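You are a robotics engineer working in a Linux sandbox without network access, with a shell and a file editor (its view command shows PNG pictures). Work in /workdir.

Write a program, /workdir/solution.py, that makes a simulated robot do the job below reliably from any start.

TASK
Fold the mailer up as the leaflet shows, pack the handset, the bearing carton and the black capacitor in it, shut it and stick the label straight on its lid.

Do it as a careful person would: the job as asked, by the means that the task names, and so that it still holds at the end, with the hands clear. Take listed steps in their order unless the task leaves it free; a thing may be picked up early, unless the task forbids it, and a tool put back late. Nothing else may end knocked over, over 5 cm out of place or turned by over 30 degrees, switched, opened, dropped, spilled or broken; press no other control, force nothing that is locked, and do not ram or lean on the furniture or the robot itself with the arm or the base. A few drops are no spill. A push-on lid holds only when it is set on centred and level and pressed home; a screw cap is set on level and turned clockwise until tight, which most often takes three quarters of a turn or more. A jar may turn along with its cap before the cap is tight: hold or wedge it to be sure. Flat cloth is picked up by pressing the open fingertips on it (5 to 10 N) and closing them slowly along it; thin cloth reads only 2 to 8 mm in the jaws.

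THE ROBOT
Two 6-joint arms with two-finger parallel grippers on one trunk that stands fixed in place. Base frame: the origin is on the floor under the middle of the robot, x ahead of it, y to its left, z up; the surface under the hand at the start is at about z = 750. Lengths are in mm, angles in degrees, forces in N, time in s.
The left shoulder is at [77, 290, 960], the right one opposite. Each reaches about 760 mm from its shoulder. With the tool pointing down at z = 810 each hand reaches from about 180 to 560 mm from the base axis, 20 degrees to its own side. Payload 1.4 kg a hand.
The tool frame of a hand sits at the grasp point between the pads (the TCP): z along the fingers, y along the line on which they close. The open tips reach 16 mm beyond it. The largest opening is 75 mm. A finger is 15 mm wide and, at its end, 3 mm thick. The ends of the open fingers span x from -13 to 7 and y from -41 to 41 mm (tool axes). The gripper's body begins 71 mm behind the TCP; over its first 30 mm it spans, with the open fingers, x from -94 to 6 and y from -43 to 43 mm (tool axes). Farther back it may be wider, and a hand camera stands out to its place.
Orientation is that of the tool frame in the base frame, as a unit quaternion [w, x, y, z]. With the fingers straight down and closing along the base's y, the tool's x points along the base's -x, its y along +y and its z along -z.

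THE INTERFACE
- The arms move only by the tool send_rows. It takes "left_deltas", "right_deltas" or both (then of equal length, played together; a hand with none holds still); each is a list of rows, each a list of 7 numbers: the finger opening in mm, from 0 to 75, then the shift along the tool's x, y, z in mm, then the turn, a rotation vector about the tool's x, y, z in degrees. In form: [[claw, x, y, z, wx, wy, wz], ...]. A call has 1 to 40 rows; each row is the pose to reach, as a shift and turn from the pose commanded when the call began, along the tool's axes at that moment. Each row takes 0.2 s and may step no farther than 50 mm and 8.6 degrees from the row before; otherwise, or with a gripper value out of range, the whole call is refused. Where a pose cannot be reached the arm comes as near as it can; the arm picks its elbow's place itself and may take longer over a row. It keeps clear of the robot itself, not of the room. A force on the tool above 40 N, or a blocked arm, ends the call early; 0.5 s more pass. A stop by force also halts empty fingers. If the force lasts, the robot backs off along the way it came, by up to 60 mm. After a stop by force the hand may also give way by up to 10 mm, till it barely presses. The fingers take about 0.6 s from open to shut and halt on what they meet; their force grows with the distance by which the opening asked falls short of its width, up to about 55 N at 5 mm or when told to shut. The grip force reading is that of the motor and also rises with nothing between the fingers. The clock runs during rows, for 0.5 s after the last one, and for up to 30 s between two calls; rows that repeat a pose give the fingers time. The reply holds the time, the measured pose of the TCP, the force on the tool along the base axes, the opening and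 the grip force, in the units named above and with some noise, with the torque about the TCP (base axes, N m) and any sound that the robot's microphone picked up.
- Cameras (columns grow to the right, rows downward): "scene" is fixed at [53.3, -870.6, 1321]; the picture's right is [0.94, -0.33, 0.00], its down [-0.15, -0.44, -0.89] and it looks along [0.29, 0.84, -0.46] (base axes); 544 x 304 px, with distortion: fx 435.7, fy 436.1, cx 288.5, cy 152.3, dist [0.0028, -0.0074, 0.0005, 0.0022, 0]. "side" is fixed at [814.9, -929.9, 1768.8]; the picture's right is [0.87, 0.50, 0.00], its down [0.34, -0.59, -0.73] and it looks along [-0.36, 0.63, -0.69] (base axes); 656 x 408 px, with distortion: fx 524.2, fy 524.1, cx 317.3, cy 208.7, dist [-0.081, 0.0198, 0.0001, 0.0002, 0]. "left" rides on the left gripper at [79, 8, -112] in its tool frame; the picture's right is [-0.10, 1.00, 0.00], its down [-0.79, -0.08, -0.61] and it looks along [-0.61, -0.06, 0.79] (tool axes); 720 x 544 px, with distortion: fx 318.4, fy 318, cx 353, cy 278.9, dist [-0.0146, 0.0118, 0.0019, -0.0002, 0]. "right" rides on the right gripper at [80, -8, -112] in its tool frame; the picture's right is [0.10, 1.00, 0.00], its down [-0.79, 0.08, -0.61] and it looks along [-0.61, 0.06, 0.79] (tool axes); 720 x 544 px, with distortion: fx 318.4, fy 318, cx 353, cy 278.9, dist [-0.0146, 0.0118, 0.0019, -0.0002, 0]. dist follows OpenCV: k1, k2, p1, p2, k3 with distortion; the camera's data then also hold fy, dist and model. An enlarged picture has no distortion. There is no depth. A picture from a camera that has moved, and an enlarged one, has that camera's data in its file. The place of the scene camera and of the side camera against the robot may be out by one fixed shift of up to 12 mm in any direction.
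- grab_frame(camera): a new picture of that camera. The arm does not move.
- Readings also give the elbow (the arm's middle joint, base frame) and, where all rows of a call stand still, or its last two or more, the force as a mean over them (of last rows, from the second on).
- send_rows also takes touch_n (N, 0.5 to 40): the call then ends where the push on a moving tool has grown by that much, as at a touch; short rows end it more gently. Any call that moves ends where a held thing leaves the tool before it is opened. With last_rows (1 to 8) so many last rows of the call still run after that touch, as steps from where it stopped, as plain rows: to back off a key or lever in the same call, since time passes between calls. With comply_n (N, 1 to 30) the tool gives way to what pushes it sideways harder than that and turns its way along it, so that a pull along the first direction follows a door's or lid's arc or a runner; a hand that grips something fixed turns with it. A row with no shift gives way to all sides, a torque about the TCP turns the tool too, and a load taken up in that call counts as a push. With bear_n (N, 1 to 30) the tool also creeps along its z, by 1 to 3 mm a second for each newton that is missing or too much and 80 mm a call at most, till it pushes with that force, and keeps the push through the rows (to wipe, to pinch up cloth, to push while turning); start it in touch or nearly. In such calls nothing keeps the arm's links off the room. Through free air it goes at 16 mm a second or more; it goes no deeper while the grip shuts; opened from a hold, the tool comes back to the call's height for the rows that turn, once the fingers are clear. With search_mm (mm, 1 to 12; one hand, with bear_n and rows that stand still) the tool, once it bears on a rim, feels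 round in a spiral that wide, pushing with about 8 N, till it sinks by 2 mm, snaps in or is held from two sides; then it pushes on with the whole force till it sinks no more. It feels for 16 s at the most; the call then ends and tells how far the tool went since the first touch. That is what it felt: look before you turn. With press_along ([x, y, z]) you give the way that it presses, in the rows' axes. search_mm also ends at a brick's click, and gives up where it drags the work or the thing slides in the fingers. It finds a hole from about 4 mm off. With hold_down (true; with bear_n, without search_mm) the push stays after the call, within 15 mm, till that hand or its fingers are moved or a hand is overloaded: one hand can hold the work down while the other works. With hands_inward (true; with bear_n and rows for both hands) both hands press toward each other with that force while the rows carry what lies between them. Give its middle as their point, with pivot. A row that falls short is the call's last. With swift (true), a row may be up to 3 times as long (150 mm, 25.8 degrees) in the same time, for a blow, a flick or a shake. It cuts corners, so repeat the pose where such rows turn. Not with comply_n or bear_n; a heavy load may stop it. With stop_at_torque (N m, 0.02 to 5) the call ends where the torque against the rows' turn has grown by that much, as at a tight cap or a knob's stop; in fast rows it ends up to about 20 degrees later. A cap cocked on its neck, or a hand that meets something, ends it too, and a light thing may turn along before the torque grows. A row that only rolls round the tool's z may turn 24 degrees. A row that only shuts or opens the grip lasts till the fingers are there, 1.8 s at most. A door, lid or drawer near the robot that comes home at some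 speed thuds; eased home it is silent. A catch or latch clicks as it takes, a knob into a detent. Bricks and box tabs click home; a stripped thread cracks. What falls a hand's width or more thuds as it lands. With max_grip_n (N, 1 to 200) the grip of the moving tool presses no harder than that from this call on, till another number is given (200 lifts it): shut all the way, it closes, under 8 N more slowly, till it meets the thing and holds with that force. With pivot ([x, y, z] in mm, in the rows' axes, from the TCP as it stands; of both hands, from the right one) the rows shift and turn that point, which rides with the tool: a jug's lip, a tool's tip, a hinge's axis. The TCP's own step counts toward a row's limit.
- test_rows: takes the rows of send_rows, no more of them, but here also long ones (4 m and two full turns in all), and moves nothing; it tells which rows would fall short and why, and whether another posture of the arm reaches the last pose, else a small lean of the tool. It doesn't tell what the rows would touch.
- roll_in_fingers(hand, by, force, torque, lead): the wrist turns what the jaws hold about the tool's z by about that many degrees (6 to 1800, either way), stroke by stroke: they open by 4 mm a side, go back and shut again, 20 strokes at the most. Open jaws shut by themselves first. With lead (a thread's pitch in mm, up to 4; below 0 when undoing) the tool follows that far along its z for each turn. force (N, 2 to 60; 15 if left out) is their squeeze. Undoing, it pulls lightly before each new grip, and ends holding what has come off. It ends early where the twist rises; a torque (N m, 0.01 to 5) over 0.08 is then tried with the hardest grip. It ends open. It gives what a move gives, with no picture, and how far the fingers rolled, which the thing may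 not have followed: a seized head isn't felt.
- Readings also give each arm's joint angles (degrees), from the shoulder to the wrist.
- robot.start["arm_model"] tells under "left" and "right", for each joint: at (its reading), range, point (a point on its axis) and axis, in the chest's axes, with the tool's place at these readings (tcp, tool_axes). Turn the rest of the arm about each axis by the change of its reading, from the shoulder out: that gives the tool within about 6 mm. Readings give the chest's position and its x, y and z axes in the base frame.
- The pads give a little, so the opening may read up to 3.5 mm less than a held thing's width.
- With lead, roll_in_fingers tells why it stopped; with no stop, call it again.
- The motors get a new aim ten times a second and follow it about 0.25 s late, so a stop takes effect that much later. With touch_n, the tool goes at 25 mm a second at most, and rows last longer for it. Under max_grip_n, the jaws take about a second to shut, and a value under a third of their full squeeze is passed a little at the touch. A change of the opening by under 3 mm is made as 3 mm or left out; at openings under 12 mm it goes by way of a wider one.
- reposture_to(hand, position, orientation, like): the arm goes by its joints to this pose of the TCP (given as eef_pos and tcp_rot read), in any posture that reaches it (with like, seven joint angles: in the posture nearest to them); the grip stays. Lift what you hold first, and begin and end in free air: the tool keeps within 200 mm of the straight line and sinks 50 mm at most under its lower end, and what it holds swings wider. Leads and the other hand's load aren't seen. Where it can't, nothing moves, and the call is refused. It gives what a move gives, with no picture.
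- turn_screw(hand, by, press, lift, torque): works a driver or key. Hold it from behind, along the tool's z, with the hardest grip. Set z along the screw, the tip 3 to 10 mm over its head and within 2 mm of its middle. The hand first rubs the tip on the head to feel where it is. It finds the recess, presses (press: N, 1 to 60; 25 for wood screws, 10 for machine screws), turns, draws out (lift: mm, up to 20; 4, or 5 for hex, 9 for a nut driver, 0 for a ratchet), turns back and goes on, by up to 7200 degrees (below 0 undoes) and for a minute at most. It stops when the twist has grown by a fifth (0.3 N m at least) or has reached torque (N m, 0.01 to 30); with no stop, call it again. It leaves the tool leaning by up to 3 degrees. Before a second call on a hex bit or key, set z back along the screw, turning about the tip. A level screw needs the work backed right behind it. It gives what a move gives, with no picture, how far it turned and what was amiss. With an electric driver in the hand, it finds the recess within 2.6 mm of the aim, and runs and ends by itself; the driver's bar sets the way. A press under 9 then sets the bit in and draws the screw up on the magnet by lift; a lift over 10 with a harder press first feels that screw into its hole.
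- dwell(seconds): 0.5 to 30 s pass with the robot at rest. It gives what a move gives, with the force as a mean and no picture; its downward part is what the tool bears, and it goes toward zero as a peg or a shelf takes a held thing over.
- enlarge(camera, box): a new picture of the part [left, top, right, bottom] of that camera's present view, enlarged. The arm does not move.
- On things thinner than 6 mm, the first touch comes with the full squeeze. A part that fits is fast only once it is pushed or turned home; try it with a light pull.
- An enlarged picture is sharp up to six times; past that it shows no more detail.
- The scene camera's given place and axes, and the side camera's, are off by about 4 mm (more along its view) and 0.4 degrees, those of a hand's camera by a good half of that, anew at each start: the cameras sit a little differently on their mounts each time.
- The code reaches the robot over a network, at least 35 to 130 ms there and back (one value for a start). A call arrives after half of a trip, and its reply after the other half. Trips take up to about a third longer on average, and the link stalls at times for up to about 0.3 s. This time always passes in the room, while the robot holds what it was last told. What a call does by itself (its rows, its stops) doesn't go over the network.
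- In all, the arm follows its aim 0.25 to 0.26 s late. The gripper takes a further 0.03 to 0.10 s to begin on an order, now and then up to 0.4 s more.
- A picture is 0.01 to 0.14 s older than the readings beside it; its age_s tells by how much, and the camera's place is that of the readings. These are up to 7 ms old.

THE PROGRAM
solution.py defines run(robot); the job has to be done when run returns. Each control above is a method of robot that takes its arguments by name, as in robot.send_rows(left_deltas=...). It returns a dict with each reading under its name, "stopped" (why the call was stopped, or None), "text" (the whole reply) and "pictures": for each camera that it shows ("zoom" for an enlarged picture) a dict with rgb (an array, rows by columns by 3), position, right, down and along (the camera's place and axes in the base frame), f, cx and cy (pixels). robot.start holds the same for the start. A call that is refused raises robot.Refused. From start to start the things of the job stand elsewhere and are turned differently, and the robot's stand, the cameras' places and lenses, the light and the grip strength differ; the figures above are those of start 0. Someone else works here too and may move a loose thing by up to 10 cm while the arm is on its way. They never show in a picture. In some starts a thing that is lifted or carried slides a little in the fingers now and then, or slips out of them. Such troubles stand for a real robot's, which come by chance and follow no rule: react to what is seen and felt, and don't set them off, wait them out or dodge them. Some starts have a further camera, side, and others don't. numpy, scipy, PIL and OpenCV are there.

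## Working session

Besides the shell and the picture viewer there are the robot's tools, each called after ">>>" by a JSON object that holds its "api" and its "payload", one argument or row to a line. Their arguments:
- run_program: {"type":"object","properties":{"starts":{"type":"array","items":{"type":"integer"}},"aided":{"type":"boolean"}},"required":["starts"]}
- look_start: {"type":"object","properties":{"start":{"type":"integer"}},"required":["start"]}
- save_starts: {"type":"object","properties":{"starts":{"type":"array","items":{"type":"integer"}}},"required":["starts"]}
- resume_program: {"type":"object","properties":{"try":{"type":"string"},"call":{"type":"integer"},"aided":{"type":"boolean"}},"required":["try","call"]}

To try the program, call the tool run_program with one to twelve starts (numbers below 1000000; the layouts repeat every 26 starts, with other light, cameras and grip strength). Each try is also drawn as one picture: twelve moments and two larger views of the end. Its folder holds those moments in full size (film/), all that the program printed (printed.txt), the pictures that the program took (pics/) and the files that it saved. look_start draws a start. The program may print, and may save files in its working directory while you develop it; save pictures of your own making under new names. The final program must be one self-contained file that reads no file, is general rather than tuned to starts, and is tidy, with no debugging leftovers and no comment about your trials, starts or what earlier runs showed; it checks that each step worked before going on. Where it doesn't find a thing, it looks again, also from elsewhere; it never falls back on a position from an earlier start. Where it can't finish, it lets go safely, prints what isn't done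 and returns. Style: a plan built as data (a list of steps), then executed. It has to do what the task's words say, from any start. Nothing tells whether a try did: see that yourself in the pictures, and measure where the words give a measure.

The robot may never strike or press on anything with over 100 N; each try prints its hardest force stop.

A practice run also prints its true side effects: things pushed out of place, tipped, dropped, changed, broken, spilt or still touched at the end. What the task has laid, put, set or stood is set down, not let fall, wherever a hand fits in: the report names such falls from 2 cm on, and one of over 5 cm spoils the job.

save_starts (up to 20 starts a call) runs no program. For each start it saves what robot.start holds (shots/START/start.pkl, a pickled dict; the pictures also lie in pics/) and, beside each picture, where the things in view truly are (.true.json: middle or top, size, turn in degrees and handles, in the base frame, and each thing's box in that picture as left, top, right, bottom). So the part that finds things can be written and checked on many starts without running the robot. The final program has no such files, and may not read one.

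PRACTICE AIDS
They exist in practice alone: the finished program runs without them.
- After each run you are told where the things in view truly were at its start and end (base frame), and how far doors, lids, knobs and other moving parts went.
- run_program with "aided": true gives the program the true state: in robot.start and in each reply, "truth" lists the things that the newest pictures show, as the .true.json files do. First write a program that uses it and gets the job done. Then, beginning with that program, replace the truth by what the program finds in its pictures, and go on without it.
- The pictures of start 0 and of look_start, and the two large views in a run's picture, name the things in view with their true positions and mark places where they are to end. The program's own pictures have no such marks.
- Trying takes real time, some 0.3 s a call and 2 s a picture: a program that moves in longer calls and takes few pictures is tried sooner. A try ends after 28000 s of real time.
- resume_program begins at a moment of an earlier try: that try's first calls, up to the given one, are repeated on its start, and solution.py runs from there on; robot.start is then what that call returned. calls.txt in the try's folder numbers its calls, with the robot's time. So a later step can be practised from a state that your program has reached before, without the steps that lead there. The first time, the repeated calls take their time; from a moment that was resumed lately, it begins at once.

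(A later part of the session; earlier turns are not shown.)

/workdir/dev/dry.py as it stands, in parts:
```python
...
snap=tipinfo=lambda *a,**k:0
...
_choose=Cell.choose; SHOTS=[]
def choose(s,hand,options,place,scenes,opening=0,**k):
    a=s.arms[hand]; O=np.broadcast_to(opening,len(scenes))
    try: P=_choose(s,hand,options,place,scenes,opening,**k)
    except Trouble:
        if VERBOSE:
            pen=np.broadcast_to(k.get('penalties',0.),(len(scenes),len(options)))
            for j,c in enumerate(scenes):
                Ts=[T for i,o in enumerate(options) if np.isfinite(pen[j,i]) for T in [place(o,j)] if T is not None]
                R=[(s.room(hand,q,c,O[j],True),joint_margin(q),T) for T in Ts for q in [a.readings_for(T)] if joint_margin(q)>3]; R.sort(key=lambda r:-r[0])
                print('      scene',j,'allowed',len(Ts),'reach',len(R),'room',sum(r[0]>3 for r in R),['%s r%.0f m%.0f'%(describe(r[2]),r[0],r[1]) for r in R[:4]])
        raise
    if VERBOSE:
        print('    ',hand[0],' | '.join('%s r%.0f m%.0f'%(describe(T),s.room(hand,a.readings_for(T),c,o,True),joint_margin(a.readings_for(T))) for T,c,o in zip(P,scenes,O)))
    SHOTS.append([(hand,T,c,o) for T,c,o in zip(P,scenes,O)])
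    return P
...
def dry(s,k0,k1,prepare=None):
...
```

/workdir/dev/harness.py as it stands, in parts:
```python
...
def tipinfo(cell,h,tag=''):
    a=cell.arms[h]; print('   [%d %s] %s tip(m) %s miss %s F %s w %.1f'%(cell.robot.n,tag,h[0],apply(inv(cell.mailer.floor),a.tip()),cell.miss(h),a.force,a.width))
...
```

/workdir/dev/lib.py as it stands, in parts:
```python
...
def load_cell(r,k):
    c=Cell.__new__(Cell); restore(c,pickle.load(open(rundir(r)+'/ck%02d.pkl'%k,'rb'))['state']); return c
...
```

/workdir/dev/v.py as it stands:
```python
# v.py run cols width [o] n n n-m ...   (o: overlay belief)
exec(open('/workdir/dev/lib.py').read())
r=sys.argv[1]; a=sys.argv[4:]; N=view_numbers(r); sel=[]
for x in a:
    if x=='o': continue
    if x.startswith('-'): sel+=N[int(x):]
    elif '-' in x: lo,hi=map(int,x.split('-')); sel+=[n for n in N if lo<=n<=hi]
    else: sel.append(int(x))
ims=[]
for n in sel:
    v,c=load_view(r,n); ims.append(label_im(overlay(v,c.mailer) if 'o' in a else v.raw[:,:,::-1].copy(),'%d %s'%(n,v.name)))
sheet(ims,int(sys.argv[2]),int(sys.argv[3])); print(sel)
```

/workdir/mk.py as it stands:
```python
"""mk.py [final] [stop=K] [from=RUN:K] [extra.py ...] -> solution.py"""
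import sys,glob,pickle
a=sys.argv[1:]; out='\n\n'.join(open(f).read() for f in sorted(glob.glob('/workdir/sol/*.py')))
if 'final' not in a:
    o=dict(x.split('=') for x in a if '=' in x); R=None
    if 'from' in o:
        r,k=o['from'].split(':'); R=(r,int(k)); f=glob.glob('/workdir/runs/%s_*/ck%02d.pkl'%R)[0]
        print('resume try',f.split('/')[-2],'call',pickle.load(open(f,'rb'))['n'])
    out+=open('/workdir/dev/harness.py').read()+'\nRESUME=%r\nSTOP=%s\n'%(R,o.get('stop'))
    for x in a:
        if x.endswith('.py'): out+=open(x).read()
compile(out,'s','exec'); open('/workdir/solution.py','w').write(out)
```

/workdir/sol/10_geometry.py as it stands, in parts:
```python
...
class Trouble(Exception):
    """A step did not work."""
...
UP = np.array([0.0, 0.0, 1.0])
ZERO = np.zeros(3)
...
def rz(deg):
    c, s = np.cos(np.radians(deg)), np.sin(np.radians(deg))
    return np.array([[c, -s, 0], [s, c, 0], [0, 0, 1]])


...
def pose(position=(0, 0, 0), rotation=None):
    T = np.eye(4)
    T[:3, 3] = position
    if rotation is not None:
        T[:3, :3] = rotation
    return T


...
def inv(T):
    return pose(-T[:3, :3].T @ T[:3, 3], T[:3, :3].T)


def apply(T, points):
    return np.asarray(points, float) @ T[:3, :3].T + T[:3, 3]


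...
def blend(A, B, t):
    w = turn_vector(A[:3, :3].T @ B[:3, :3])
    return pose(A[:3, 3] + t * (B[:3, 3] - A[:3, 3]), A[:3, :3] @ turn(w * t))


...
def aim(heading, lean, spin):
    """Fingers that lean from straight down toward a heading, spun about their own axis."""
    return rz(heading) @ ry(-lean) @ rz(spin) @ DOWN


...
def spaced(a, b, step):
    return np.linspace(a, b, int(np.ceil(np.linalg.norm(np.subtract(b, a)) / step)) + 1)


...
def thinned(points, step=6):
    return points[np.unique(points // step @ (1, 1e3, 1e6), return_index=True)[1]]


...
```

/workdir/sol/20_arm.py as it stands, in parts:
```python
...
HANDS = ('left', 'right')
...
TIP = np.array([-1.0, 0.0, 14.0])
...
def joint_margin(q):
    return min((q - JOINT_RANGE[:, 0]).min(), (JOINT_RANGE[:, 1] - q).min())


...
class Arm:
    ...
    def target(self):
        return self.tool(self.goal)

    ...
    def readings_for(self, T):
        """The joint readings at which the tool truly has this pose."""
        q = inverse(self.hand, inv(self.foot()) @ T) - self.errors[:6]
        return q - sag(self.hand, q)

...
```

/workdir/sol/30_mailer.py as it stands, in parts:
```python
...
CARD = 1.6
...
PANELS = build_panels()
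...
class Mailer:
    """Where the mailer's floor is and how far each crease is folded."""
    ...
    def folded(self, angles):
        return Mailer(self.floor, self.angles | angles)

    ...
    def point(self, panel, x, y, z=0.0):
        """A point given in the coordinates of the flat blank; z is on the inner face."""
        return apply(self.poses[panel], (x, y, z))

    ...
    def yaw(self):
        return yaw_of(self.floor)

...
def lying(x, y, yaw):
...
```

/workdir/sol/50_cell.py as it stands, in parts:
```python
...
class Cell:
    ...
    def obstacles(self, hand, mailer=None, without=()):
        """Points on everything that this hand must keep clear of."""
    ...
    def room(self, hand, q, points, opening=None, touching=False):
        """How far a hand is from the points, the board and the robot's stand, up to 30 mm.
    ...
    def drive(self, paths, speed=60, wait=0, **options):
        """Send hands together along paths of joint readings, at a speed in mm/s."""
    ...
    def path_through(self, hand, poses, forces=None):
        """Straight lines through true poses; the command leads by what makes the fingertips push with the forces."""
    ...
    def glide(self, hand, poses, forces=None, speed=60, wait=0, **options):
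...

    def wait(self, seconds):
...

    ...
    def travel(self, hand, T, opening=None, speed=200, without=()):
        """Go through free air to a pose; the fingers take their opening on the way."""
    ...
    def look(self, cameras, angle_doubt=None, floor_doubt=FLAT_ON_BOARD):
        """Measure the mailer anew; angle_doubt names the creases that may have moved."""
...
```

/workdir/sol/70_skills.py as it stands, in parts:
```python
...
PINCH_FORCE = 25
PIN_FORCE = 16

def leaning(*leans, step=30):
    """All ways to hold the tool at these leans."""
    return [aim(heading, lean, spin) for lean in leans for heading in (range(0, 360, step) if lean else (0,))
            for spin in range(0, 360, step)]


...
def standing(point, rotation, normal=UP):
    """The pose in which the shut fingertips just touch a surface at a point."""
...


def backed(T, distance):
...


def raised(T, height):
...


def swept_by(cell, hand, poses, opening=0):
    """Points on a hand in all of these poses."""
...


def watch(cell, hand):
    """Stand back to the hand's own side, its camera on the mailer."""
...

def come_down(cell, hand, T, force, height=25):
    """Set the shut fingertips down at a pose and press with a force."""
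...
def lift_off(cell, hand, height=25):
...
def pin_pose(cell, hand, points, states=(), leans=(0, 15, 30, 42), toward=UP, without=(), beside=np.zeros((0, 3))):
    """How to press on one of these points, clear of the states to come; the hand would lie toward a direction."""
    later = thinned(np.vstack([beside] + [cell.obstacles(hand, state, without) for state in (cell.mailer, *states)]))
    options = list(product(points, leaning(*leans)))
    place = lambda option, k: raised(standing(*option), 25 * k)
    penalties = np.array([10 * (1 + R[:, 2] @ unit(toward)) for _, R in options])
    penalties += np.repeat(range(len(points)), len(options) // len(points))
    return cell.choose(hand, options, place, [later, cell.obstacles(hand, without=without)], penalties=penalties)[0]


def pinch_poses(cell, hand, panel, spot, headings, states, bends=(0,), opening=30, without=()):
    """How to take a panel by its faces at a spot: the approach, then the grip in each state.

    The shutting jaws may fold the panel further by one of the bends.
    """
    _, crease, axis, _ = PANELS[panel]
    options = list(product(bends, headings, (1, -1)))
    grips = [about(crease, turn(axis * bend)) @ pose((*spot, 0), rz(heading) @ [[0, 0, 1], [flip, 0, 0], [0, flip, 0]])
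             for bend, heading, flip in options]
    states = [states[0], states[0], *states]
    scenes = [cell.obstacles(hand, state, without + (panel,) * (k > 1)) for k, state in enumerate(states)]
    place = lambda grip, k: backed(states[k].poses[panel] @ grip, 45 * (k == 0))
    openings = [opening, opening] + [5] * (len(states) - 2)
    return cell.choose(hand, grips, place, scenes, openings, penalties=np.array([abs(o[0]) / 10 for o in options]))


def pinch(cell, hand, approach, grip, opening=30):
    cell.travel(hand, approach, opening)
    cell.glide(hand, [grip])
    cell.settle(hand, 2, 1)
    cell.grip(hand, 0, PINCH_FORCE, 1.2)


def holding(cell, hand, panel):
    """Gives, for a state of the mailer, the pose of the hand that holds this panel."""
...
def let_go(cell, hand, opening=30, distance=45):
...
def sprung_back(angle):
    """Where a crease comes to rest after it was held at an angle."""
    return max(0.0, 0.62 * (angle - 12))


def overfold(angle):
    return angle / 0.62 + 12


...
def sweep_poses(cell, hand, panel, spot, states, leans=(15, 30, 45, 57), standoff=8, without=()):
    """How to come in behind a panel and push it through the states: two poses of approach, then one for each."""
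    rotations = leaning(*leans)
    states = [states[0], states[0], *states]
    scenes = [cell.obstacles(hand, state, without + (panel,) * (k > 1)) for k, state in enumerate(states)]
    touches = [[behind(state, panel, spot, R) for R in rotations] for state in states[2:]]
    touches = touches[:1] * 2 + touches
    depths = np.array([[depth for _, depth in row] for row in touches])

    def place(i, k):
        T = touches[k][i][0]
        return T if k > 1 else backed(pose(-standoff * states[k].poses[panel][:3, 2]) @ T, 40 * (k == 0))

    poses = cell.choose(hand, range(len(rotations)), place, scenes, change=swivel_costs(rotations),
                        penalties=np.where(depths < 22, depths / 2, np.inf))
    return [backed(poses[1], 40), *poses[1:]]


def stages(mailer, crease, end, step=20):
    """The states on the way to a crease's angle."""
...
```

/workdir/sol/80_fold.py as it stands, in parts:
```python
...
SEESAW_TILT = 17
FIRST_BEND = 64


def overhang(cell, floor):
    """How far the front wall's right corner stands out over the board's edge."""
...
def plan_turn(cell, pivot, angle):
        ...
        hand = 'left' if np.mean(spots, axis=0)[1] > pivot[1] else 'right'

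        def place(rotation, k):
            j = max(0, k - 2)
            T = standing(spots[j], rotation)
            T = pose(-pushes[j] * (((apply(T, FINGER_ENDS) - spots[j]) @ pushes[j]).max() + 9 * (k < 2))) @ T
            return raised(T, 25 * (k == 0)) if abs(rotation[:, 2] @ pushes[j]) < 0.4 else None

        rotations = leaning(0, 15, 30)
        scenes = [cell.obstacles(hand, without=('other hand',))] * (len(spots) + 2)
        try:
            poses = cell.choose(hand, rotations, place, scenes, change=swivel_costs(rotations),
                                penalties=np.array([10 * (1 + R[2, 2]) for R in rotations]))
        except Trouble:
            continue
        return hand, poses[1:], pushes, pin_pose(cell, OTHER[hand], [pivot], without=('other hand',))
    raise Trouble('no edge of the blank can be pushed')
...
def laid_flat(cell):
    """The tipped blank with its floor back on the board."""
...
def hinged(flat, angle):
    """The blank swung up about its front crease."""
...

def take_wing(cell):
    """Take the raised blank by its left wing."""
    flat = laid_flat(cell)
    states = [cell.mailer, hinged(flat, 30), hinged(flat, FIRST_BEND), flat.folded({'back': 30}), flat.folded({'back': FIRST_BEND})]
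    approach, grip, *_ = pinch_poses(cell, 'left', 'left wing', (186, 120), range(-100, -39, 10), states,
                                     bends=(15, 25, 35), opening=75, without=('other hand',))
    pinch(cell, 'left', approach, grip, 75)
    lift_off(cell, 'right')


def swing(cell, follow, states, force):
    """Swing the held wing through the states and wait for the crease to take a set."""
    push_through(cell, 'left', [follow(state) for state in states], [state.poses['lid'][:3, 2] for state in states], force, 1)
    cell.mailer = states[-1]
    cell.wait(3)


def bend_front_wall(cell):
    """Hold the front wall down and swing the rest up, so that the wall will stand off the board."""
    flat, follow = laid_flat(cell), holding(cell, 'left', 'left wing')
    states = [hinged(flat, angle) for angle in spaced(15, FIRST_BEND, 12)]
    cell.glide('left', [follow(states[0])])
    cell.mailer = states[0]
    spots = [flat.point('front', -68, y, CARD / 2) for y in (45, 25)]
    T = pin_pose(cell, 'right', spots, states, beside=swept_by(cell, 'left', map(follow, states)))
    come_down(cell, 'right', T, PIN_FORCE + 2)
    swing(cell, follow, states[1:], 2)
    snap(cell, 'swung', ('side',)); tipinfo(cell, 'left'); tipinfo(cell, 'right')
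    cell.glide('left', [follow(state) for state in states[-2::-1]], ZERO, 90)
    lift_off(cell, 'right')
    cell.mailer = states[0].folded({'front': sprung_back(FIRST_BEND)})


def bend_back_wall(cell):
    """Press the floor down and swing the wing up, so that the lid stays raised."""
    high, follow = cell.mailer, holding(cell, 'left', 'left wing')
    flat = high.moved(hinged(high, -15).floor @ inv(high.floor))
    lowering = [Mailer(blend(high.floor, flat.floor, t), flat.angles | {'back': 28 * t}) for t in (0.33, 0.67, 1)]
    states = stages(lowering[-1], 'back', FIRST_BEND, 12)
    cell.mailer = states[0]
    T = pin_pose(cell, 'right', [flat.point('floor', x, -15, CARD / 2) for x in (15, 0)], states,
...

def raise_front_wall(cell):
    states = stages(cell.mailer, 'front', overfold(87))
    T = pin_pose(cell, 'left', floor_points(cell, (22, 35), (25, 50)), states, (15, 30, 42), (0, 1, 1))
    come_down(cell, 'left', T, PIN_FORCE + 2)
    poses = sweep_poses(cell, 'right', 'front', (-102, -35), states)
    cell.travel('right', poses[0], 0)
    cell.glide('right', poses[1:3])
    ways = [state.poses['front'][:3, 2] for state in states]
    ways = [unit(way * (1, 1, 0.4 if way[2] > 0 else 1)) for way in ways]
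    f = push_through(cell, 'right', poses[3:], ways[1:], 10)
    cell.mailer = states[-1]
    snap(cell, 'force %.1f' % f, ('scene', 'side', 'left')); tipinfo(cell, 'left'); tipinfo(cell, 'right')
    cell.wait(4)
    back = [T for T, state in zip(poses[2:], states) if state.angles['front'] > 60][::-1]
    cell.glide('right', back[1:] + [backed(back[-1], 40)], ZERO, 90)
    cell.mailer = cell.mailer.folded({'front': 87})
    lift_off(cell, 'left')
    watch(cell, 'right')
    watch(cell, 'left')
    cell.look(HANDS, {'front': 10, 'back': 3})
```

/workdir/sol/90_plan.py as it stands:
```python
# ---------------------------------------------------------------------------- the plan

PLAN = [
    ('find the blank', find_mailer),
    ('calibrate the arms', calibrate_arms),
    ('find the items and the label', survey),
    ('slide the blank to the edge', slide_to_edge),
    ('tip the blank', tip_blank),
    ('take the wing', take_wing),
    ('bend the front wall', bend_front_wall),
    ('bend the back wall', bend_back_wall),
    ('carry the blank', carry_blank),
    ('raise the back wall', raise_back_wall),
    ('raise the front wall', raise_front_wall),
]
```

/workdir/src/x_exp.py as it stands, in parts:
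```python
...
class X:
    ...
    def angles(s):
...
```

View /workdir/dev/m.png

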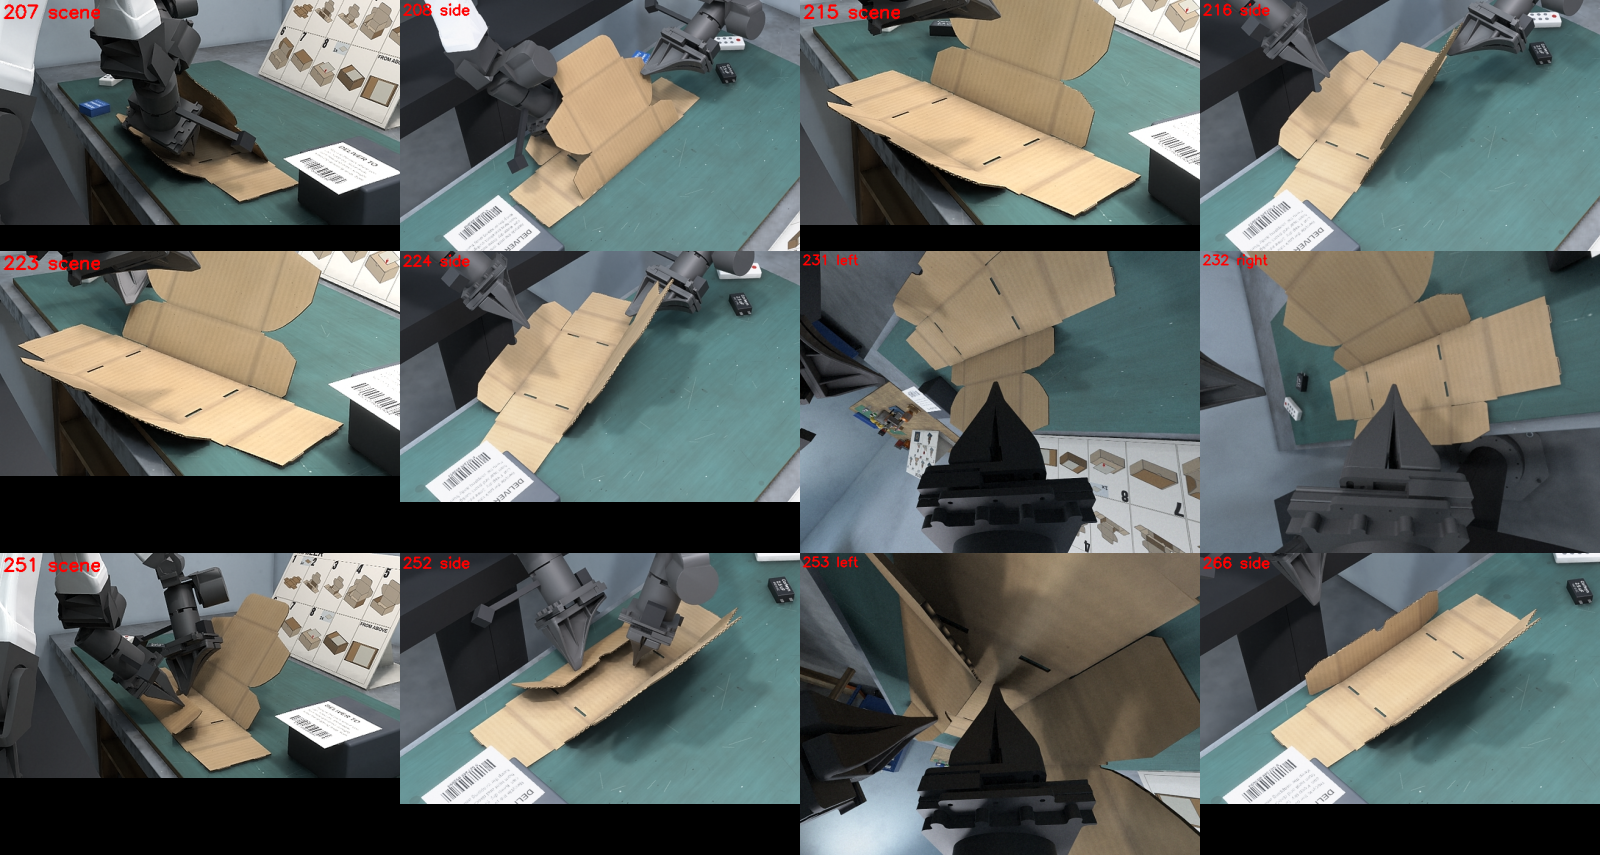

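```bash
cd /workdir && cat > dev/t4.py <<'EOF'
exec(open('/workdir/dev/lib.py').read())
c=load_cell('028',9); a=c.arms['right']; c.items={}
m=c.mailer.folded({'left wing':0})
for end in (146,153):
  for wo in ((),('right wing',)):
    sts=stages(m.folded({'back':90}),'back',end,7)
    pts=thinned(np.vstack([c.obstacles('right',s,('other hand',)+wo) for s in sts]),4)
    print(end,wo)
    for x in (-48,-35,-20,-8):
        row=[]
        for y in (-80,-70):
            best=(-99,)
            for l in (45,52,58):
                for h in range(30,131,15):
                    for sp in range(0,360,30):
                        T=standing(m.point('floor',x,y,.8),aim(h,l,sp)); q=a.readings_for(T)
                        if joint_margin(q)>5: best=max(best,(round(float(c.room('right',q,pts,0,True))),h,l,sp))
            row.append(best)
        print('  ',x,row)
EOF
python3 dev/t4.py
```

```text
146 ()
   -48 [(3, 30, 52, 270), (0, 30, 52, 270)]
   -35 [(-2, 30, 58, 270), (-6, 30, 58, 270)]
   -20 [(-6, 75, 58, 300), (-7, 90, 45, 210)]
   -8 [(-6, 75, 58, 300), (-7, 90, 58, 270)]
146 ('right wing',)
   -48 [(14, 75, 52, 300), (13, 75, 52, 270)]
   -35 [(13, 75, 52, 300), (13, 60, 52, 300)]
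   -20 [(10, 60, 52, 300), (8, 60, 52, 300)]
   -8 [(8, 45, 52, 300), (6, 45, 58, 300)]
153 ()
   -48 [(-1, 45, 58, 270), (-3, 30, 58, 270)]
   -35 [(-3, 30, 58, 270), (-6, 30, 58, 270)]
   -20 [(-6, 60, 58, 270), (-7, 90, 45, 210)]
   -8 [(-6, 75, 58, 300), (-7, 90, 58, 270)]
153 ('right wing',)
   -48 [(14, 75, 52, 300), (13, 75, 52, 270)]
   -35 [(13, 60, 52, 300), (11, 60, 52, 300)]
   -20 [(8, 60, 52, 300), (7, 60, 58, 270)]
   -8 [(6, 45, 58, 300), (6, 45, 58, 300)]
```

```bash
cd /workdir && cat > dev/t4.py <<'EOF'
exec(open('/workdir/dev/lib.py').read())
c=load_cell('028',9); a=c.arms['right']; c.items={}
m=c.mailer.folded({'left wing':0})
for end in (153,):
  for b in (-15,-30,-45):
    sts=stages(m.folded({'back':90,'right wing':b}),'back',end,7)
    pts=thinned(np.vstack([c.obstacles('right',s,('other hand',)) for s in sts]),4)
    print(end,b)
    for x in (-45,-35,-25,-15):
        row=[]
        for y in (-80,-70):
            best=(-99,)
            for l in (45,52,58):
                for h in range(15,121,15):
                    for sp in range(180,360,15):
                        T=standing(m.point('floor',x,y,.8),aim(h,l,sp)); q=a.readings_for(T)
                        if joint_margin(q)>5: best=max(best,(round(float(c.room('right',q,pts,0,True))),h,l,sp))
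            row.append(best)
        print('  ',x,row)
EOF
python3 dev/t4.py
```

```text
153 -15
   -45 [(1, 45, 58, 270), (-1, 30, 58, 285)]
   -35 [(0, 15, 58, 285), (-2, 15, 58, 270)]
   -25 [(-3, 75, 58, 285), (-7, 90, 45, 210)]
   -15 [(-3, 75, 58, 285), (-7, 90, 58, 270)]
153 -30
   -45 [(2, 75, 58, 270), (-1, 30, 58, 300)]
   -35 [(1, 75, 58, 285), (-2, 15, 58, 270)]
   -25 [(1, 75, 58, 285), (-3, 75, 58, 270)]
   -15 [(0, 60, 58, 270), (-5, 75, 58, 285)]
153 -45
   -45 [(9, 75, 58, 285), (6, 60, 58, 270)]
   -35 [(8, 75, 58, 285), (3, 75, 58, 270)]
   -25 [(6, 60, 58, 285), (2, 60, 58, 270)]
   -15 [(4, 60, 58, 270), (-1, 75, 45, 225)]
```

```bash
cd /workdir && python3 - <<'EOF'
p='/workdir/sol/70_skills.py'; s=open(p).read()
a=s.index('def pinch_poses'); b=s.index('def pinch(')
s=s[:a]+'''def pinch_poses(cell, hand, panel, spot, states, headings, bends=None, flips=(1, -1), opening=0, without=()):
    """How to hold a panel by its faces at a spot in each state; the jaws may turn it to any of the bends.

    With an opening, two poses come first: before and around the panel as it is now.
    """
    options = list(product(headings, flips, bends or [cell.mailer.angles[panel]]))
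    grips = [pose((*spot, 0), rz(heading) @ [[0, 0, 1], [flip, 0, 0], [0, flip, 0]]) for heading, flip, _ in options]
    first = 2 * (opening > 0)
    states = [states[0]] * first + list(states)
    scenes = [cell.obstacles(hand, state, without + (panel,) * (k >= first)) for k, state in enumerate(states)]
    place = lambda i, k: backed(states[k].folded({panel: options[i][2]}).poses[panel] @ grips[i], 45 * (k < first - 1))
    change = [[0.2 * abs(a[2] - b[2]) if a[:2] == b[:2] and abs(a[2] - b[2]) < 21 else np.inf for a in options] for b in options]
    return cell.choose(hand, range(len(options)), place, scenes, [opening] * first + [5] * (len(states) - first),
                       np.array(change), np.array([abs(bend - cell.mailer.angles[panel]) / 20 for _, _, bend in options]))


'''+s[b:]
s=s.replace("""def pinch(cell, hand, approach, grip, opening=30):
    cell.travel(hand, approach, opening)
""","""def pinch(cell, hand, grip, opening=30):
    cell.travel(hand, backed(grip, 45), opening)
""")
s=s.replace("return max(0.0, 0.62 * (angle - 12))","return max(0.0, 0.7 * (angle - 24))").replace("return angle / 0.62 + 12","return angle / 0.7 + 24")
open(p,'w').write(s)
p='/workdir/sol/80_fold.py'; s=open(p).read()
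a=s.index('def take_wing'); b=s.index('def raise_front_wall')
s=s[:a]+'''def take_wing(cell):
    """Take the raised blank by its left wing."""
    flat = laid_flat(cell)
    states = [cell.mailer, hinged(flat, 30), hinged(flat, FIRST_BEND)]
    for bend in (25, 15, 35):
        try:
            grip = pinch_poses(cell, 'left', 'left wing', WING_SPOT, states, range(-100, -39, 10), [bend], [-1], 75, ('other hand',))[1]
            break
        except Trouble:
            continue
    else:
        raise Trouble('the wing is out of reach')
    pinch(cell, 'left', grip, 75)
    cell.mailer = cell.mailer.folded({'left wing': bend})
    lift_off(cell, 'right')


def bend_front_wall(cell):
    """Hold the front wall down and swing the rest up, so that the wall will stand off the board."""
    flat, follow = laid_flat(cell), holding(cell, 'left', 'left wing')
    states = [hinged(flat, angle) for angle in spaced(16, FIRST_BEND, 12)]
    poses = [follow(state) for state in states]
    cell.glide('left', poses[:1])
    cell.mailer = states[0]
    spots = [flat.point('front', -68, y, CARD / 2) for y in (45, 25)]
    come_down(cell, 'right', pin_pose(cell, 'right', spots, states, beside=swept_by(cell, 'left', poses)), PIN_FORCE + 2)
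    cell.glide('left', poses[1:], [2.5 * state.floor[:3, 2] for state in states[1:]], wait=3)
    cell.glide('left', poses[:0:-1], ZERO, 90)
    lift_off(cell, 'right')
    cell.mailer = states[1]


def carry(cell, hand, panel, wish, suits=lambda place: True, lift=35):
    """Carry the mailer by a held panel to the free place that is nearest to a wish (x, y, yaw) and suits."""
    arm, start, follow = cell.arms[hand], cell.mailer, holding(cell, hand, panel)
    here = (*start.floor[:2, 3], start.yaw())
    moved = lambda place: start.moved(lying(*place) @ inv(lying(*here)))
    things = cKDTree(cell.obstacles(hand, without=('other hand', *PANELS)))
    cloud = apply(inv(lying(*here)), thinned(np.vstack([start.cloud(), Mailer(lying(*here), start.angles).cloud()]), 10))
    room = lambda floor: things.query(apply(floor, cloud), distance_upper_bound=30)[0].min()
    places = [here] + [place for place in product(wish[0] + np.arange(-45, 46, 15), here[1] + np.arange(-120, 121, 15),
                                                  wish[2] + np.arange(-12, 13, 6)) if place[0] > cell.edge + 75]
    costs = [abs(np.subtract(place, wish)) @ (1, 0.4, 1) + 3 * max(0, 30 - room(lying(*place))) + 20 * (place != here)
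             for place in places]
    for _, place in sorted(zip(costs, places))[:60]:
        floors = [raised(blend(lying(*here), lying(*place), t), lift) for t in np.linspace(0, 1, 6)] + [lying(*place)]
        poses = [follow(start.moved(floor @ inv(lying(*here)))) for floor in floors] if place != here else []
        if all(joint_margin(arm.readings_for(T)) > 4 and room(floor) > 12 for T, floor in zip(poses, floors)) and suits(place):
            if poses:
                cell.glide(hand, poses, ZERO, 80)
            cell.mailer = moved(place)
            return
    raise Trouble('there is no good place for the mailer')


def back_swing(cell, mailer, start, end, opening=0):
    """The states in which the back wall is folded over, and the poses of the hand that holds the wing."""
    states = stages(mailer.folded({'back': start}), 'back', PIN_LEAVES, 16)
    states += stages(states[-1], 'back', end, 10)[1:]
    return states, pinch_poses(cell, 'left', 'left wing', WING_SPOT, states, range(-135, -104, 10), range(-30, 41, 10),
                               [-1], opening, ('other hand',))


def carry_blank(cell):
    """Carry the blank to where both hands have room to work on it."""
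    def suits(place):
        try:
            return back_swing(cell, Mailer(lying(*place), cell.mailer.angles), FIRST_BEND, overfold(92))
        except Trouble:
            return False

    watch(cell, 'right')
    carry(cell, 'left', 'left wing', (425, 0, 0), suits)
    watch(cell, 'right')
    cell.look(['right'], {'front': 5, 'back': 3, 'lid': 3}, (8, 8, 8, 3, 3, 3))


def floor_points(cell, *spots):
    return [cell.mailer.point('floor', x, y, CARD / 2) for x, y in spots]


def pin_under_lid(cell):
    states = stages(cell.mailer.folded({'back': 70}), 'back', PIN_LEAVES, 10)
    points = floor_points(cell, (5, -50), (0, -68), (-10, -60), (-20, -60))
    return pin_pose(cell, 'right', points, states, (35, 43, 51), (-0.5, -1, 1))


def bend_back_wall(cell):
    """Press the floor down and swing the wing up as far as this grip allows."""
    high, follow = cell.mailer, holding(cell, 'left', 'left wing')
    front = high.point('floor', -56, 0)
    flat = Mailer(lying(*front[:2], high.yaw()) @ pose((56, 0, 0)), high.angles)
    lowering = [Mailer(blend(high.floor, flat.floor, t), flat.angles | {'back': 32 * t}) for t in (0.33, 0.67, 1)]
    cell.mailer = lowering[-1]
    T = pin_under_lid(cell)
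    cell.mailer = high
    presses = [pose(apply(state.floor @ inv(flat.floor), apply(T, TIP)) - apply(T, TIP)) @ T for state in (high, *lowering)]
    cell.travel('right', raised(presses[0], 25), 0)
    cell.glide('right', presses[:1])
    cell.drive({'right': cell.path_through('right', presses[1:], -8 * UP),
                'left': cell.path_through('left', [follow(state) for state in lowering])}, 40)
    cell.glide('right', [T], -PIN_FORCE * UP)
    states = stages(lowering[-1], 'back', FIRST_BEND, 12)[1:]
    cell.glide('left', [follow(state) for state in states], [3.4 * state.poses['lid'][:3, 2] for state in states])
    cell.mailer = states[-1]
    snap(cell, 'swung', ('side',)); tipinfo(cell, 'left'); tipinfo(cell, 'right')


def raise_back_wall(cell):
    """Shift the grip and fold the lid far over the floor; the finger that holds the floor leaves on the way."""
    states, poses = back_swing(cell, cell.mailer, FIRST_BEND, overfold(90))
    cell.grip('left', 14)
    cell.glide('left', poses[:1], 3 * states[0].poses['lid'][:3, 2])
    cell.grip('left', 0, PINCH_FORCE + 10, 1.2)
    snap(cell, 'regrasped', ('side',)); tipinfo(cell, 'left'); tipinfo(cell, 'right')
    pinned = sum(state.angles['back'] <= PIN_LEAVES for state in states)
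    forces = [3.8 * state.poses['lid'][:3, 2] - 2 * UP for state in states]
    cell.glide('left', poses[1:pinned], forces[1:pinned])
    cell.mailer = states[pinned - 1]
    snap(cell, 'pin leaves', ('side',)); tipinfo(cell, 'left'); tipinfo(cell, 'right')
    T = cell.arms['right'].target()
    cell.glide('right', [T, backed(raised(T, 8), 110)], ZERO, 90)
    cell.mailer = states[-1]
    watch(cell, 'right')
    snap(cell, 'unpinned')
    cell.glide('left', poses[pinned:], -5 * UP, wait=1)
    snap(cell, 'over', ('scene', 'side', 'right')); tipinfo(cell, 'left')
    cell.wait(4)
    rest = sum(state.angles['back'] < 86 for state in states)
    cell.glide('left', poses[rest:][::-1], ZERO)
    cell.mailer = states[rest].folded({'left wing': 0})
    let_go(cell, 'left')
    watch(cell, 'left')
    cell.look(HANDS, {'back': 10, 'lid': 6, 'left wing': 12})


'''+s[b:]
s=s.replace("FIRST_BEND = 64\n","FIRST_BEND = 64\nPIN_LEAVES = 125\nWING_SPOT = (186, 120)\n")
open(p,'w').write(s)
p='/workdir/sol/90_plan.py'; s=open(p).read()
s=s.replace("""    ('bend the back wall', bend_back_wall),
    ('carry the blank', carry_blank),
""","""    ('carry the blank', carry_blank),
    ('bend the back wall', bend_back_wall),
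""")
open(p,'w').write(s)
EOF
python3 dev/dry.py 3 10 4 | tail -n +6 | cut -c1-330; python3 mk.py from=026:5
```

```text
   5 take the wing
resume try 026_start4 call 130Traceback (most recent call last):
  File "/workdir/dev/dry.py", line 71, in <module>
    for s in L: dry(s,int(sys.argv[1]),int(sys.argv[2]))
                ~~~^^^^^^^^^^^^^^^^^^^^^^^^^^^^^^^^^^^^^
  File "/workdir/dev/dry.py", line 65, in dry
    try: action(c,*args)
         ~~~~~~^^^^^^^^^
  File "/workdir/sol/80_fold.py", line 181, in take_wing
    grip = pinch_poses(cell, 'left', 'left wing', WING_SPOT, states, range(-100, -39, 10), [bend], [-1], 75, ('other hand',))[1]
           ~~~~~~~~~~~^^^^^^^^^^^^^^^^^^^^^^^^^^^^^^^^^^^^^^^^^^^^^^^^^^^^^^^^^^^^^^^^^^^^^^^^^^^^^^^^^^^^^^^^^^^^^^^^^^^^^^^
  File "/workdir/sol/70_skills.py", line 83, in pinch_poses
    return cell.choose(hand, range(len(options)), place, scenes, [opening] * first + [5] * (len(states) - first),
           ~~~~~~~~~~~^^^^^^^^^^^^^^^^^^^^^^^^^^^^^^^^^^^^^^^^^^^^^^^^^^^^^^^^^^^^^^^^^^^^^^^^^^^^^^^^^^^^^^^^^^^
                       np.array(change), np.array([abs(bend - cell.mailer.angles[panel]) / 20 for _, _, bend in options]))
                       ^^^^^^^^^^^^^^^^^^^^^^^^^^^^^^^^^^^^^^^^^^^^^^^^^^^^^^^^^^^^^^^^^^^^^^^^^^^^^^^^^^^^^^^^^^^^^^^^^^^
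TypeError: choose() takes from 5 to 6 positional arguments but 8 were given
```

```bash
cd /workdir && python3 - <<'EOF'
p='dev/dry.py'; s=open(p).read()
s=s.replace("def choose(s,hand,options,place,scenes,opening=0,**k):\n","def choose(s,hand,options,place,scenes,opening=0,change=None,penalties=0.):\n    k=dict(change=change,penalties=penalties)\n")
open(p,'w').write(s)
p='sol/80_fold.py'; s=open(p).read()
a=s.index("    for bend in (25, 15, 35):"); b=s.index("    lift_off(cell, 'right')\n\n\ndef bend_front_wall")
s=s[:a]+"""    grip = pinch_poses(cell, 'left', 'left wing', WING_SPOT, states, range(-100, -39, 5), [27], [-1], 75, ('other hand',))[1]
    pinch(cell, 'left', grip, 75)
    cell.mailer = cell.mailer.folded({'left wing': 27})
"""+s[b:]
open(p,'w').write(s)
EOF
python3 dev/dry.py 3 10 4 | tail -n +6 | cut -c1-330; python3 mk.py from=026:5
```

```text
   5 take the wing
     l h-82 l65 s66 r25 m20 | h-82 l65 s66 r18 m22 | h-82 l65 s66 r25 m22 | h-79 l73 s54 r25 m22 | h-73 l88 s23 r25 m18
   6 bend the front wall
     r h30 l15 s60 r13 m53 | h30 l15 s60 r23 m48
   7 carry the blank
     l h-87 l46 s32 r28 m31 | h-73 l50 s12 r28 m46 | h-63 l57 s-5 r28 m48 | h-57 l66 s-19 r28 m32 | h-60 l72 s-35 r28 m21 | h-65 l71 s-45 r28 m20 | h-68 l68 s-56 r28 m20 | h-65 l72 s-63 r26 m14 | h-66 l68 s-74 r22 m14
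   8 bend the back wall
     r h30 l43 s60 r10 m40 | h30 l43 s60 r23 m41
   9 raise the back wall
     l h-87 l46 s32 r28 m30 | h-73 l50 s12 r28 m46 | h-63 l57 s-5 r28 m48 | h-57 l66 s-19 r28 m33 | h-60 l72 s-35 r28 m23 | h-64 l72 s-46 r28 m20 | h-67 l70 s-59 r28 m19 | h-67 l67 s-72 r28 m17
   10 raise the front wall
      scene 0 allowed 864 reach 331 room 0 ['h-60 l30 s-60 r2 m33', 'h-60 l30 s-30 r2 m64', 'h-60 l30 s-60 r0 m35', 'h-60 l30 s-30 r0 m62']
      scene 1 allowed 864 reach 325 room 34 ['h-30 l42 s-60 r24 m56', 'h-30 l42 s-60 r23 m55', 'h-30 l42 s-90 r21 m35', 'h-30 l42 s-90 r21 m37']
4 FAILED 10 raise the front wall the left hand has no room for its work ['raise_front_wall', 'pin_pose', 'choose', 'choose']
resume try 026_start4 call 130
```

```bash
cd /workdir && cat > dev/t4.py <<'EOF'
exec(open('/workdir/dev/lib.py').read())
c=load_cell('028',9); a=c.arms['left']; c.items={}
m=c.mailer.folded({'left wing':0,'back':90})
for end in (150,):
  for b in (90,84):
    sts=stages(m.folded({'back':b}),'front',end,10)
    pts=thinned(np.vstack([c.obstacles('left',s,('other hand',)) for s in sts]),4)
    print(end,b)
    for x in (25,35,45):
        row=[]
        for y in (20,50,75):
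            best=(-99,)
            for l in (10,20,30,40):
                for h in range(-120,31,15):
                    for sp in range(0,360,15):
                        T=standing(m.point('floor',x,y,.8),aim(h,l,sp)); q=a.readings_for(T)
                        if joint_margin(q)>5: best=max(best,(round(float(c.room('left',q,pts,0,True))),h,l,sp))
            row.append(best)
        print('  ',x,row)
EOF
python3 dev/t4.py
```

```text
150 90
   25 [(9, -30, 20, 300), (8, -15, 20, 285), (9, -30, 20, 300)]
   35 [(6, 0, 20, 270), (6, 0, 20, 270), (6, 0, 20, 270)]
   45 [(0, 0, 30, 270), (1, -45, 30, 285), (2, -30, 30, 300)]
150 84
   25 [(10, -45, 20, 315), (9, -45, 20, 315), (11, -45, 20, 315)]
   35 [(9, -30, 20, 300), (9, -30, 20, 300), (9, -30, 20, 300)]
   45 [(7, 0, 20, 270), (7, 0, 20, 270), (6, 0, 20, 270)]
```

```bash
cd /workdir && python3 - <<'EOF'
p='/workdir/sol/70_skills.py'; s=open(p).read()
s=s.replace('''def leaning(*leans, step=30):
    """All ways to hold the tool at these leans."""
    return [aim(heading, lean, spin) for lean in leans''','''def leaning(cell, leans, step=30):
    """All ways to hold the tool at these leans, square to the mailer."""
    return [aim(cell.mailer.yaw() + heading, lean, spin) for lean in leans''')
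s=s.replace("product(points, leaning(*leans))","product(points, leaning(cell, leans, 15))").replace("rotations = leaning(*leans)","rotations = leaning(cell, leans)")
open(p,'w').write(s)
p='/workdir/sol/80_fold.py'; s=open(p).read()
s=s.replace("leaning(0, 15, 30)","leaning(cell, (0, 15, 30))").replace("floor_points(cell, (22, 35), (25, 50)), states, (15, 30, 42), (0, 1, 1))","floor_points(cell, (26, 35)), states, (14, 20, 26, 34), (0, 1, 1))")
open(p,'w').write(s)
EOF
python3 dev/dry.py 3 10 4 | tail -n 4 | cut -c1-330; python3 mk.py from=026:5
```

```text
   10 raise the front wall
     l h-6 l20 s-90 r5 m59 | h-6 l20 s-90 r5 m55
     r h-6 l30 s90 r19 m60 | h-6 l45 s90 r11 m45 | h-6 l45 s90 r16 m45 | h24 l45 s60 r12 m37 | h24 l45 s60 r14 m39 | h54 l57 s60 r13 m22 | h54 l57 s60 r15 m24 | h54 l57 s60 r11 m26 | h84 l57 s30 r12 m42 | h84 l57 s30 r7 m41
4 ok t150 cpu 30 [431.5  -0.2 762.8] -6
resume try 026_start4 call 130
```

>>> {"api": "resume_program", "payload": {
  "try": "026_start4",
  "call": 130,
  "aided": true
}}

```text
start 4: the program ran to its end; ended at 243 s after 95 calls; force stops 0; side effects: post box is still touched; picture: runs/029_start4/film.png
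truly, at the start (base frame, mm): mailer middle [437.0, 10.0, 763.0], turned -90.0 degrees; handset middle [420.0, 396.0, 770.0], turned -44.0 degrees; mailer inside top [441.0, 10.0, 764.0], turned -90.0 degrees; bearing carton middle [320.0, 214.0, 770.0], turned 106.0 degrees; black capacitor middle [486.0, 304.0, 771.0], turned -36.0 degrees; label middle [477.0, -310.0, 837.0], turned -90.0 degrees; mailer right front ear middle [352.0, -98.0, 763.0], turned to -0.0 degrees (shut 90.0, open 0.0); mailer front wall middle [350.0, 10.0, 763.0], turned to 0.0 degrees (shut 90.0, open 0.0); mailer left front ear middle [352.0, 118.0, 763.0], turned to -0.0 degrees (shut 90.0, open 0.0); mailer left inner wall middle [437.0, 193.0, 763.0], turned to -0.0 degrees (shut 90.0, open 0.0); mailer left wall top middle [437.0, 160.0, 763.0], turned to -0.0 degrees (shut 90.0, open 0.0); mailer left outer wall middle [437.0, 127.0, 763.0], turned to 0.0 degrees (shut 90.0, open 0.0); mailer right outer wall middle [437.0, -107.0, 763.0], turned to 0.0 degrees (shut 90.0, open 0.0); mailer right wall top middle [437.0, -140.0, 763.0], turned to -0.0 degrees (shut 90.0, open 0.0); mailer right inner wall middle [437.0, -173.0, 763.0], turned to -0.0 degrees (shut 90.0, open 0.0); mailer left back ear middle [522.0, 118.0, 763.0], turned to 0.0 degrees (shut 90.0, open 0.0)
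truly, at the end (base frame, mm): mailer middle [448.0, 0.0, 763.0], turned -85.0 degrees; handset middle [420.0, 396.0, 770.0], turned -44.0 degrees; mailer inside top [452.0, 0.0, 764.0], turned -85.0 degrees; bearing carton middle [320.0, 214.0, 770.0], turned 106.0 degrees; black capacitor middle [486.0, 304.0, 771.0], turned -36.0 degrees; label middle [477.0, -310.0, 837.0], turned -90.0 degrees; mailer front wall middle [366.0, -8.0, 778.0], turned to 29.5 degrees (shut 90.0, open 0.0); mailer back wall middle [506.0, 5.0, 794.0], turned to 86.1 degrees (shut 90.0, open 0.0); packing board middle [519.0, 10.0, 756.0], turned -90.0 degrees; mailer left back ear middle [496.0, 113.0, 792.0], turned to -1.3 degrees (shut 90.0, open 0.0); mailer right front ear middle [377.0, -116.0, 778.0], turned to 1.3 degrees (shut 90.0, open 0.0); mailer left outer wall middle [437.0, 116.0, 763.0], turned to 0.0 degrees (shut 90.0, open 0.0); mailer left wall top middle [434.0, 149.0, 763.0], turned to -0.0 degrees (shut 90.0, open 0.0); mailer lid middle [509.0, 6.0, 880.0], turned to 2.8 degrees (shut 90.0, open 0.0); mailer left lid wing middle [499.0, 106.0, 881.0], turned to 1.8 degrees (shut 90.0, open 0.0); mailer left front ear middle [357.0, 100.0, 777.0], turned to 0.1 degrees (shut 90.0, open 0.0)
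truly, parts that move: mailer right front ear turns from 90 (shut) to 0 (open) degrees: -0 at the start, -0 to 2.4 on the way, 1.3 at the end; mailer front wall turns from 90 (shut) to 0 (open) degrees: 0 at the start, -6.6 to 64.8 on the way, 29.5 at the end; mailer left front ear turns from 90 (shut) to 0 (open) degrees: -0 at the start, -0 to 0.1 on the way, 0.1 at the end; mailer left inner wall turns from 90 (shut) to 0 (open) degrees: -0 at the start, -0 to -0 on the way, 0 at the end; mailer left wall top turns from 90 (shut) to 0 (open) degrees: -0 at the start, -0 to -0 on the way, -0 at the end; mailer left outer wall turns from 90 (shut) to 0 (open) degrees: 0 at the start, -0.3 to 0.5 on the way, 0 at the end; mailer right outer wall turns from 90 (shut) to 0 (open) degrees: 0 at the start, 0 to 3.3 on the way, -0 at the end; mailer right wall top turns from 90 (shut) to 0 (open) degrees: -0 at the start, -0 to 1.2 on the way, 1.2 at the end
t wall (call 140)
   [156 t161 real 72 cpu 8] M [378.4  14.3 789.1] yaw -12.2 (true [378.8  13.  792. ] -11 tilt 26) front 28/30 LW 27/23
== 7 carry the blank (call 156)
   [165 t168 real 17 cpu 1] M [428.4  -3.1 795. ] yaw 0.1 (true [428.8  -2.  794. ] 2 tilt 26) front 29/? back -4/1 lid 6/2 LW 27/22 RO 0/3
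== 8 bend the back wall (call 165)
   [176 t190 swung] M [434.   -3.  762.8] yaw 0.1 (true [437.8   1.  763. ] 2 tilt 0) front 29/30 back 64/65 lid 6/5 LW 27/22
   [176 ] l tip(m) [ 94.8 108.3 122.2] miss [ 0.  -2.1 -1. ] F [ 3.   1.8 -1.1] w 1.4
   [176 ] r tip(m) [-24.2 -64.7   0.7] miss [4.1 4.7 4.5] F [-6.7 -2.1 17.2] w 0.0
   [176 t190 real 59 cpu 12] M [434.   -3.  762.8] yaw 0.1 (true [437.8   1.  763. ] 2 tilt 0) front 29/30 back 64/65 lid 6/5 LW 27/22
== 9 raise the back wall (call 176)
   [183 t197 regrasped] M [434.   -3.  762.8] yaw 0.1 (true [437.8   1.  763. ] 1 tilt 0) front 29/30 back 64/68 lid 6/2 LW 27/8
   [183 ] l tip(m) [ 99.2 105.1 123.2] miss [ 1.1  0.6 -4.3] F [-1.3  0.9 -0.2] w 1.2
   [183 ] r tip(m) [-23.8 -64.5   0.6] miss [3.7 4.5 4.6] F [-5.3 -3.2 17.2] w 0.0
   [186 t201 pin leaves] M [434.   -3.  762.8] yaw 0.1 (true [437.8   1.  763. ] 2 tilt 0) front 29/30 back 125/? lid 6/? LW 27/-0
   [186 ] l tip(m) [-29.5 103.2  96. ] miss [6.7 3.1 3.8] F [ 2.3 -1.   0.8] w 1.2
   [186 ] r tip(m) [-23.6 -64.4   0.4] miss [3.5 4.4 4.8] F [-7.7 -3.3 17.2] w 0.0
   [192 t206 unpinned] M [434.   -3.  762.8] yaw 0.1 (true [438.8   1.  763. ] 2 tilt 0) front 29/? back 153/? lid 6/-5 LW 27/-1
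   [197 t210 over] M [434.   -3.  762.8] yaw 0.1 (true [436.8   5.  763. ] 2 tilt 0) front 29/30 back 153/? lid 6/15 LBE 0/-10 LW 27/-9
   [197 ] l tip(m) [-57.3 105.4  60.2] miss [-1.   0.4 -3.6] F [ 1.5 -0.5  2.5] w 1.2
   [210 t226 real 95 cpu 1] M [442.4  -2.9 762.6] yaw 5.4 (true [441.8  -2.  763. ] 5 tilt 0) front 29/30 back 86/? lid 3/3
== 10 raise the front wall (call 210)
FAILED Trouble('a move is out of reach: right hand would fall short: row 6, 7, 8, 9, 10 (row 6: the arm would meet the other arm; short by 4.0 mm and 0.0 degrees; another posture of the arm reaches the last pose)')
  File "solution.py", line 1288, in push_through
    ~~~~~~~~~~^^^^^^^^^^^^^^^^^^^^^^^^^^^^^^^^^^^^^^^^^^^^^^^^^^
    return self.drive({hand: self.path_through(hand, poses, forces)}, speed, wait, **options)
  File "solution.py", line 953, in drive

   [225 t242 fail] M [442.4  -2.9 762.6] yaw 5.4 (true [441.8  -2.  763. ] 5 tilt 0) front 29/30 back 86/86 lid 3/3
```

```bash
cd /workdir && python3 dev/v.py 029 4 400 183 186 191 192 195 196 197 210 222 223 224 225
```

```text
[183, 186, 191, 192, 195, 196, 197, 210, 222, 223, 224, 225]
```

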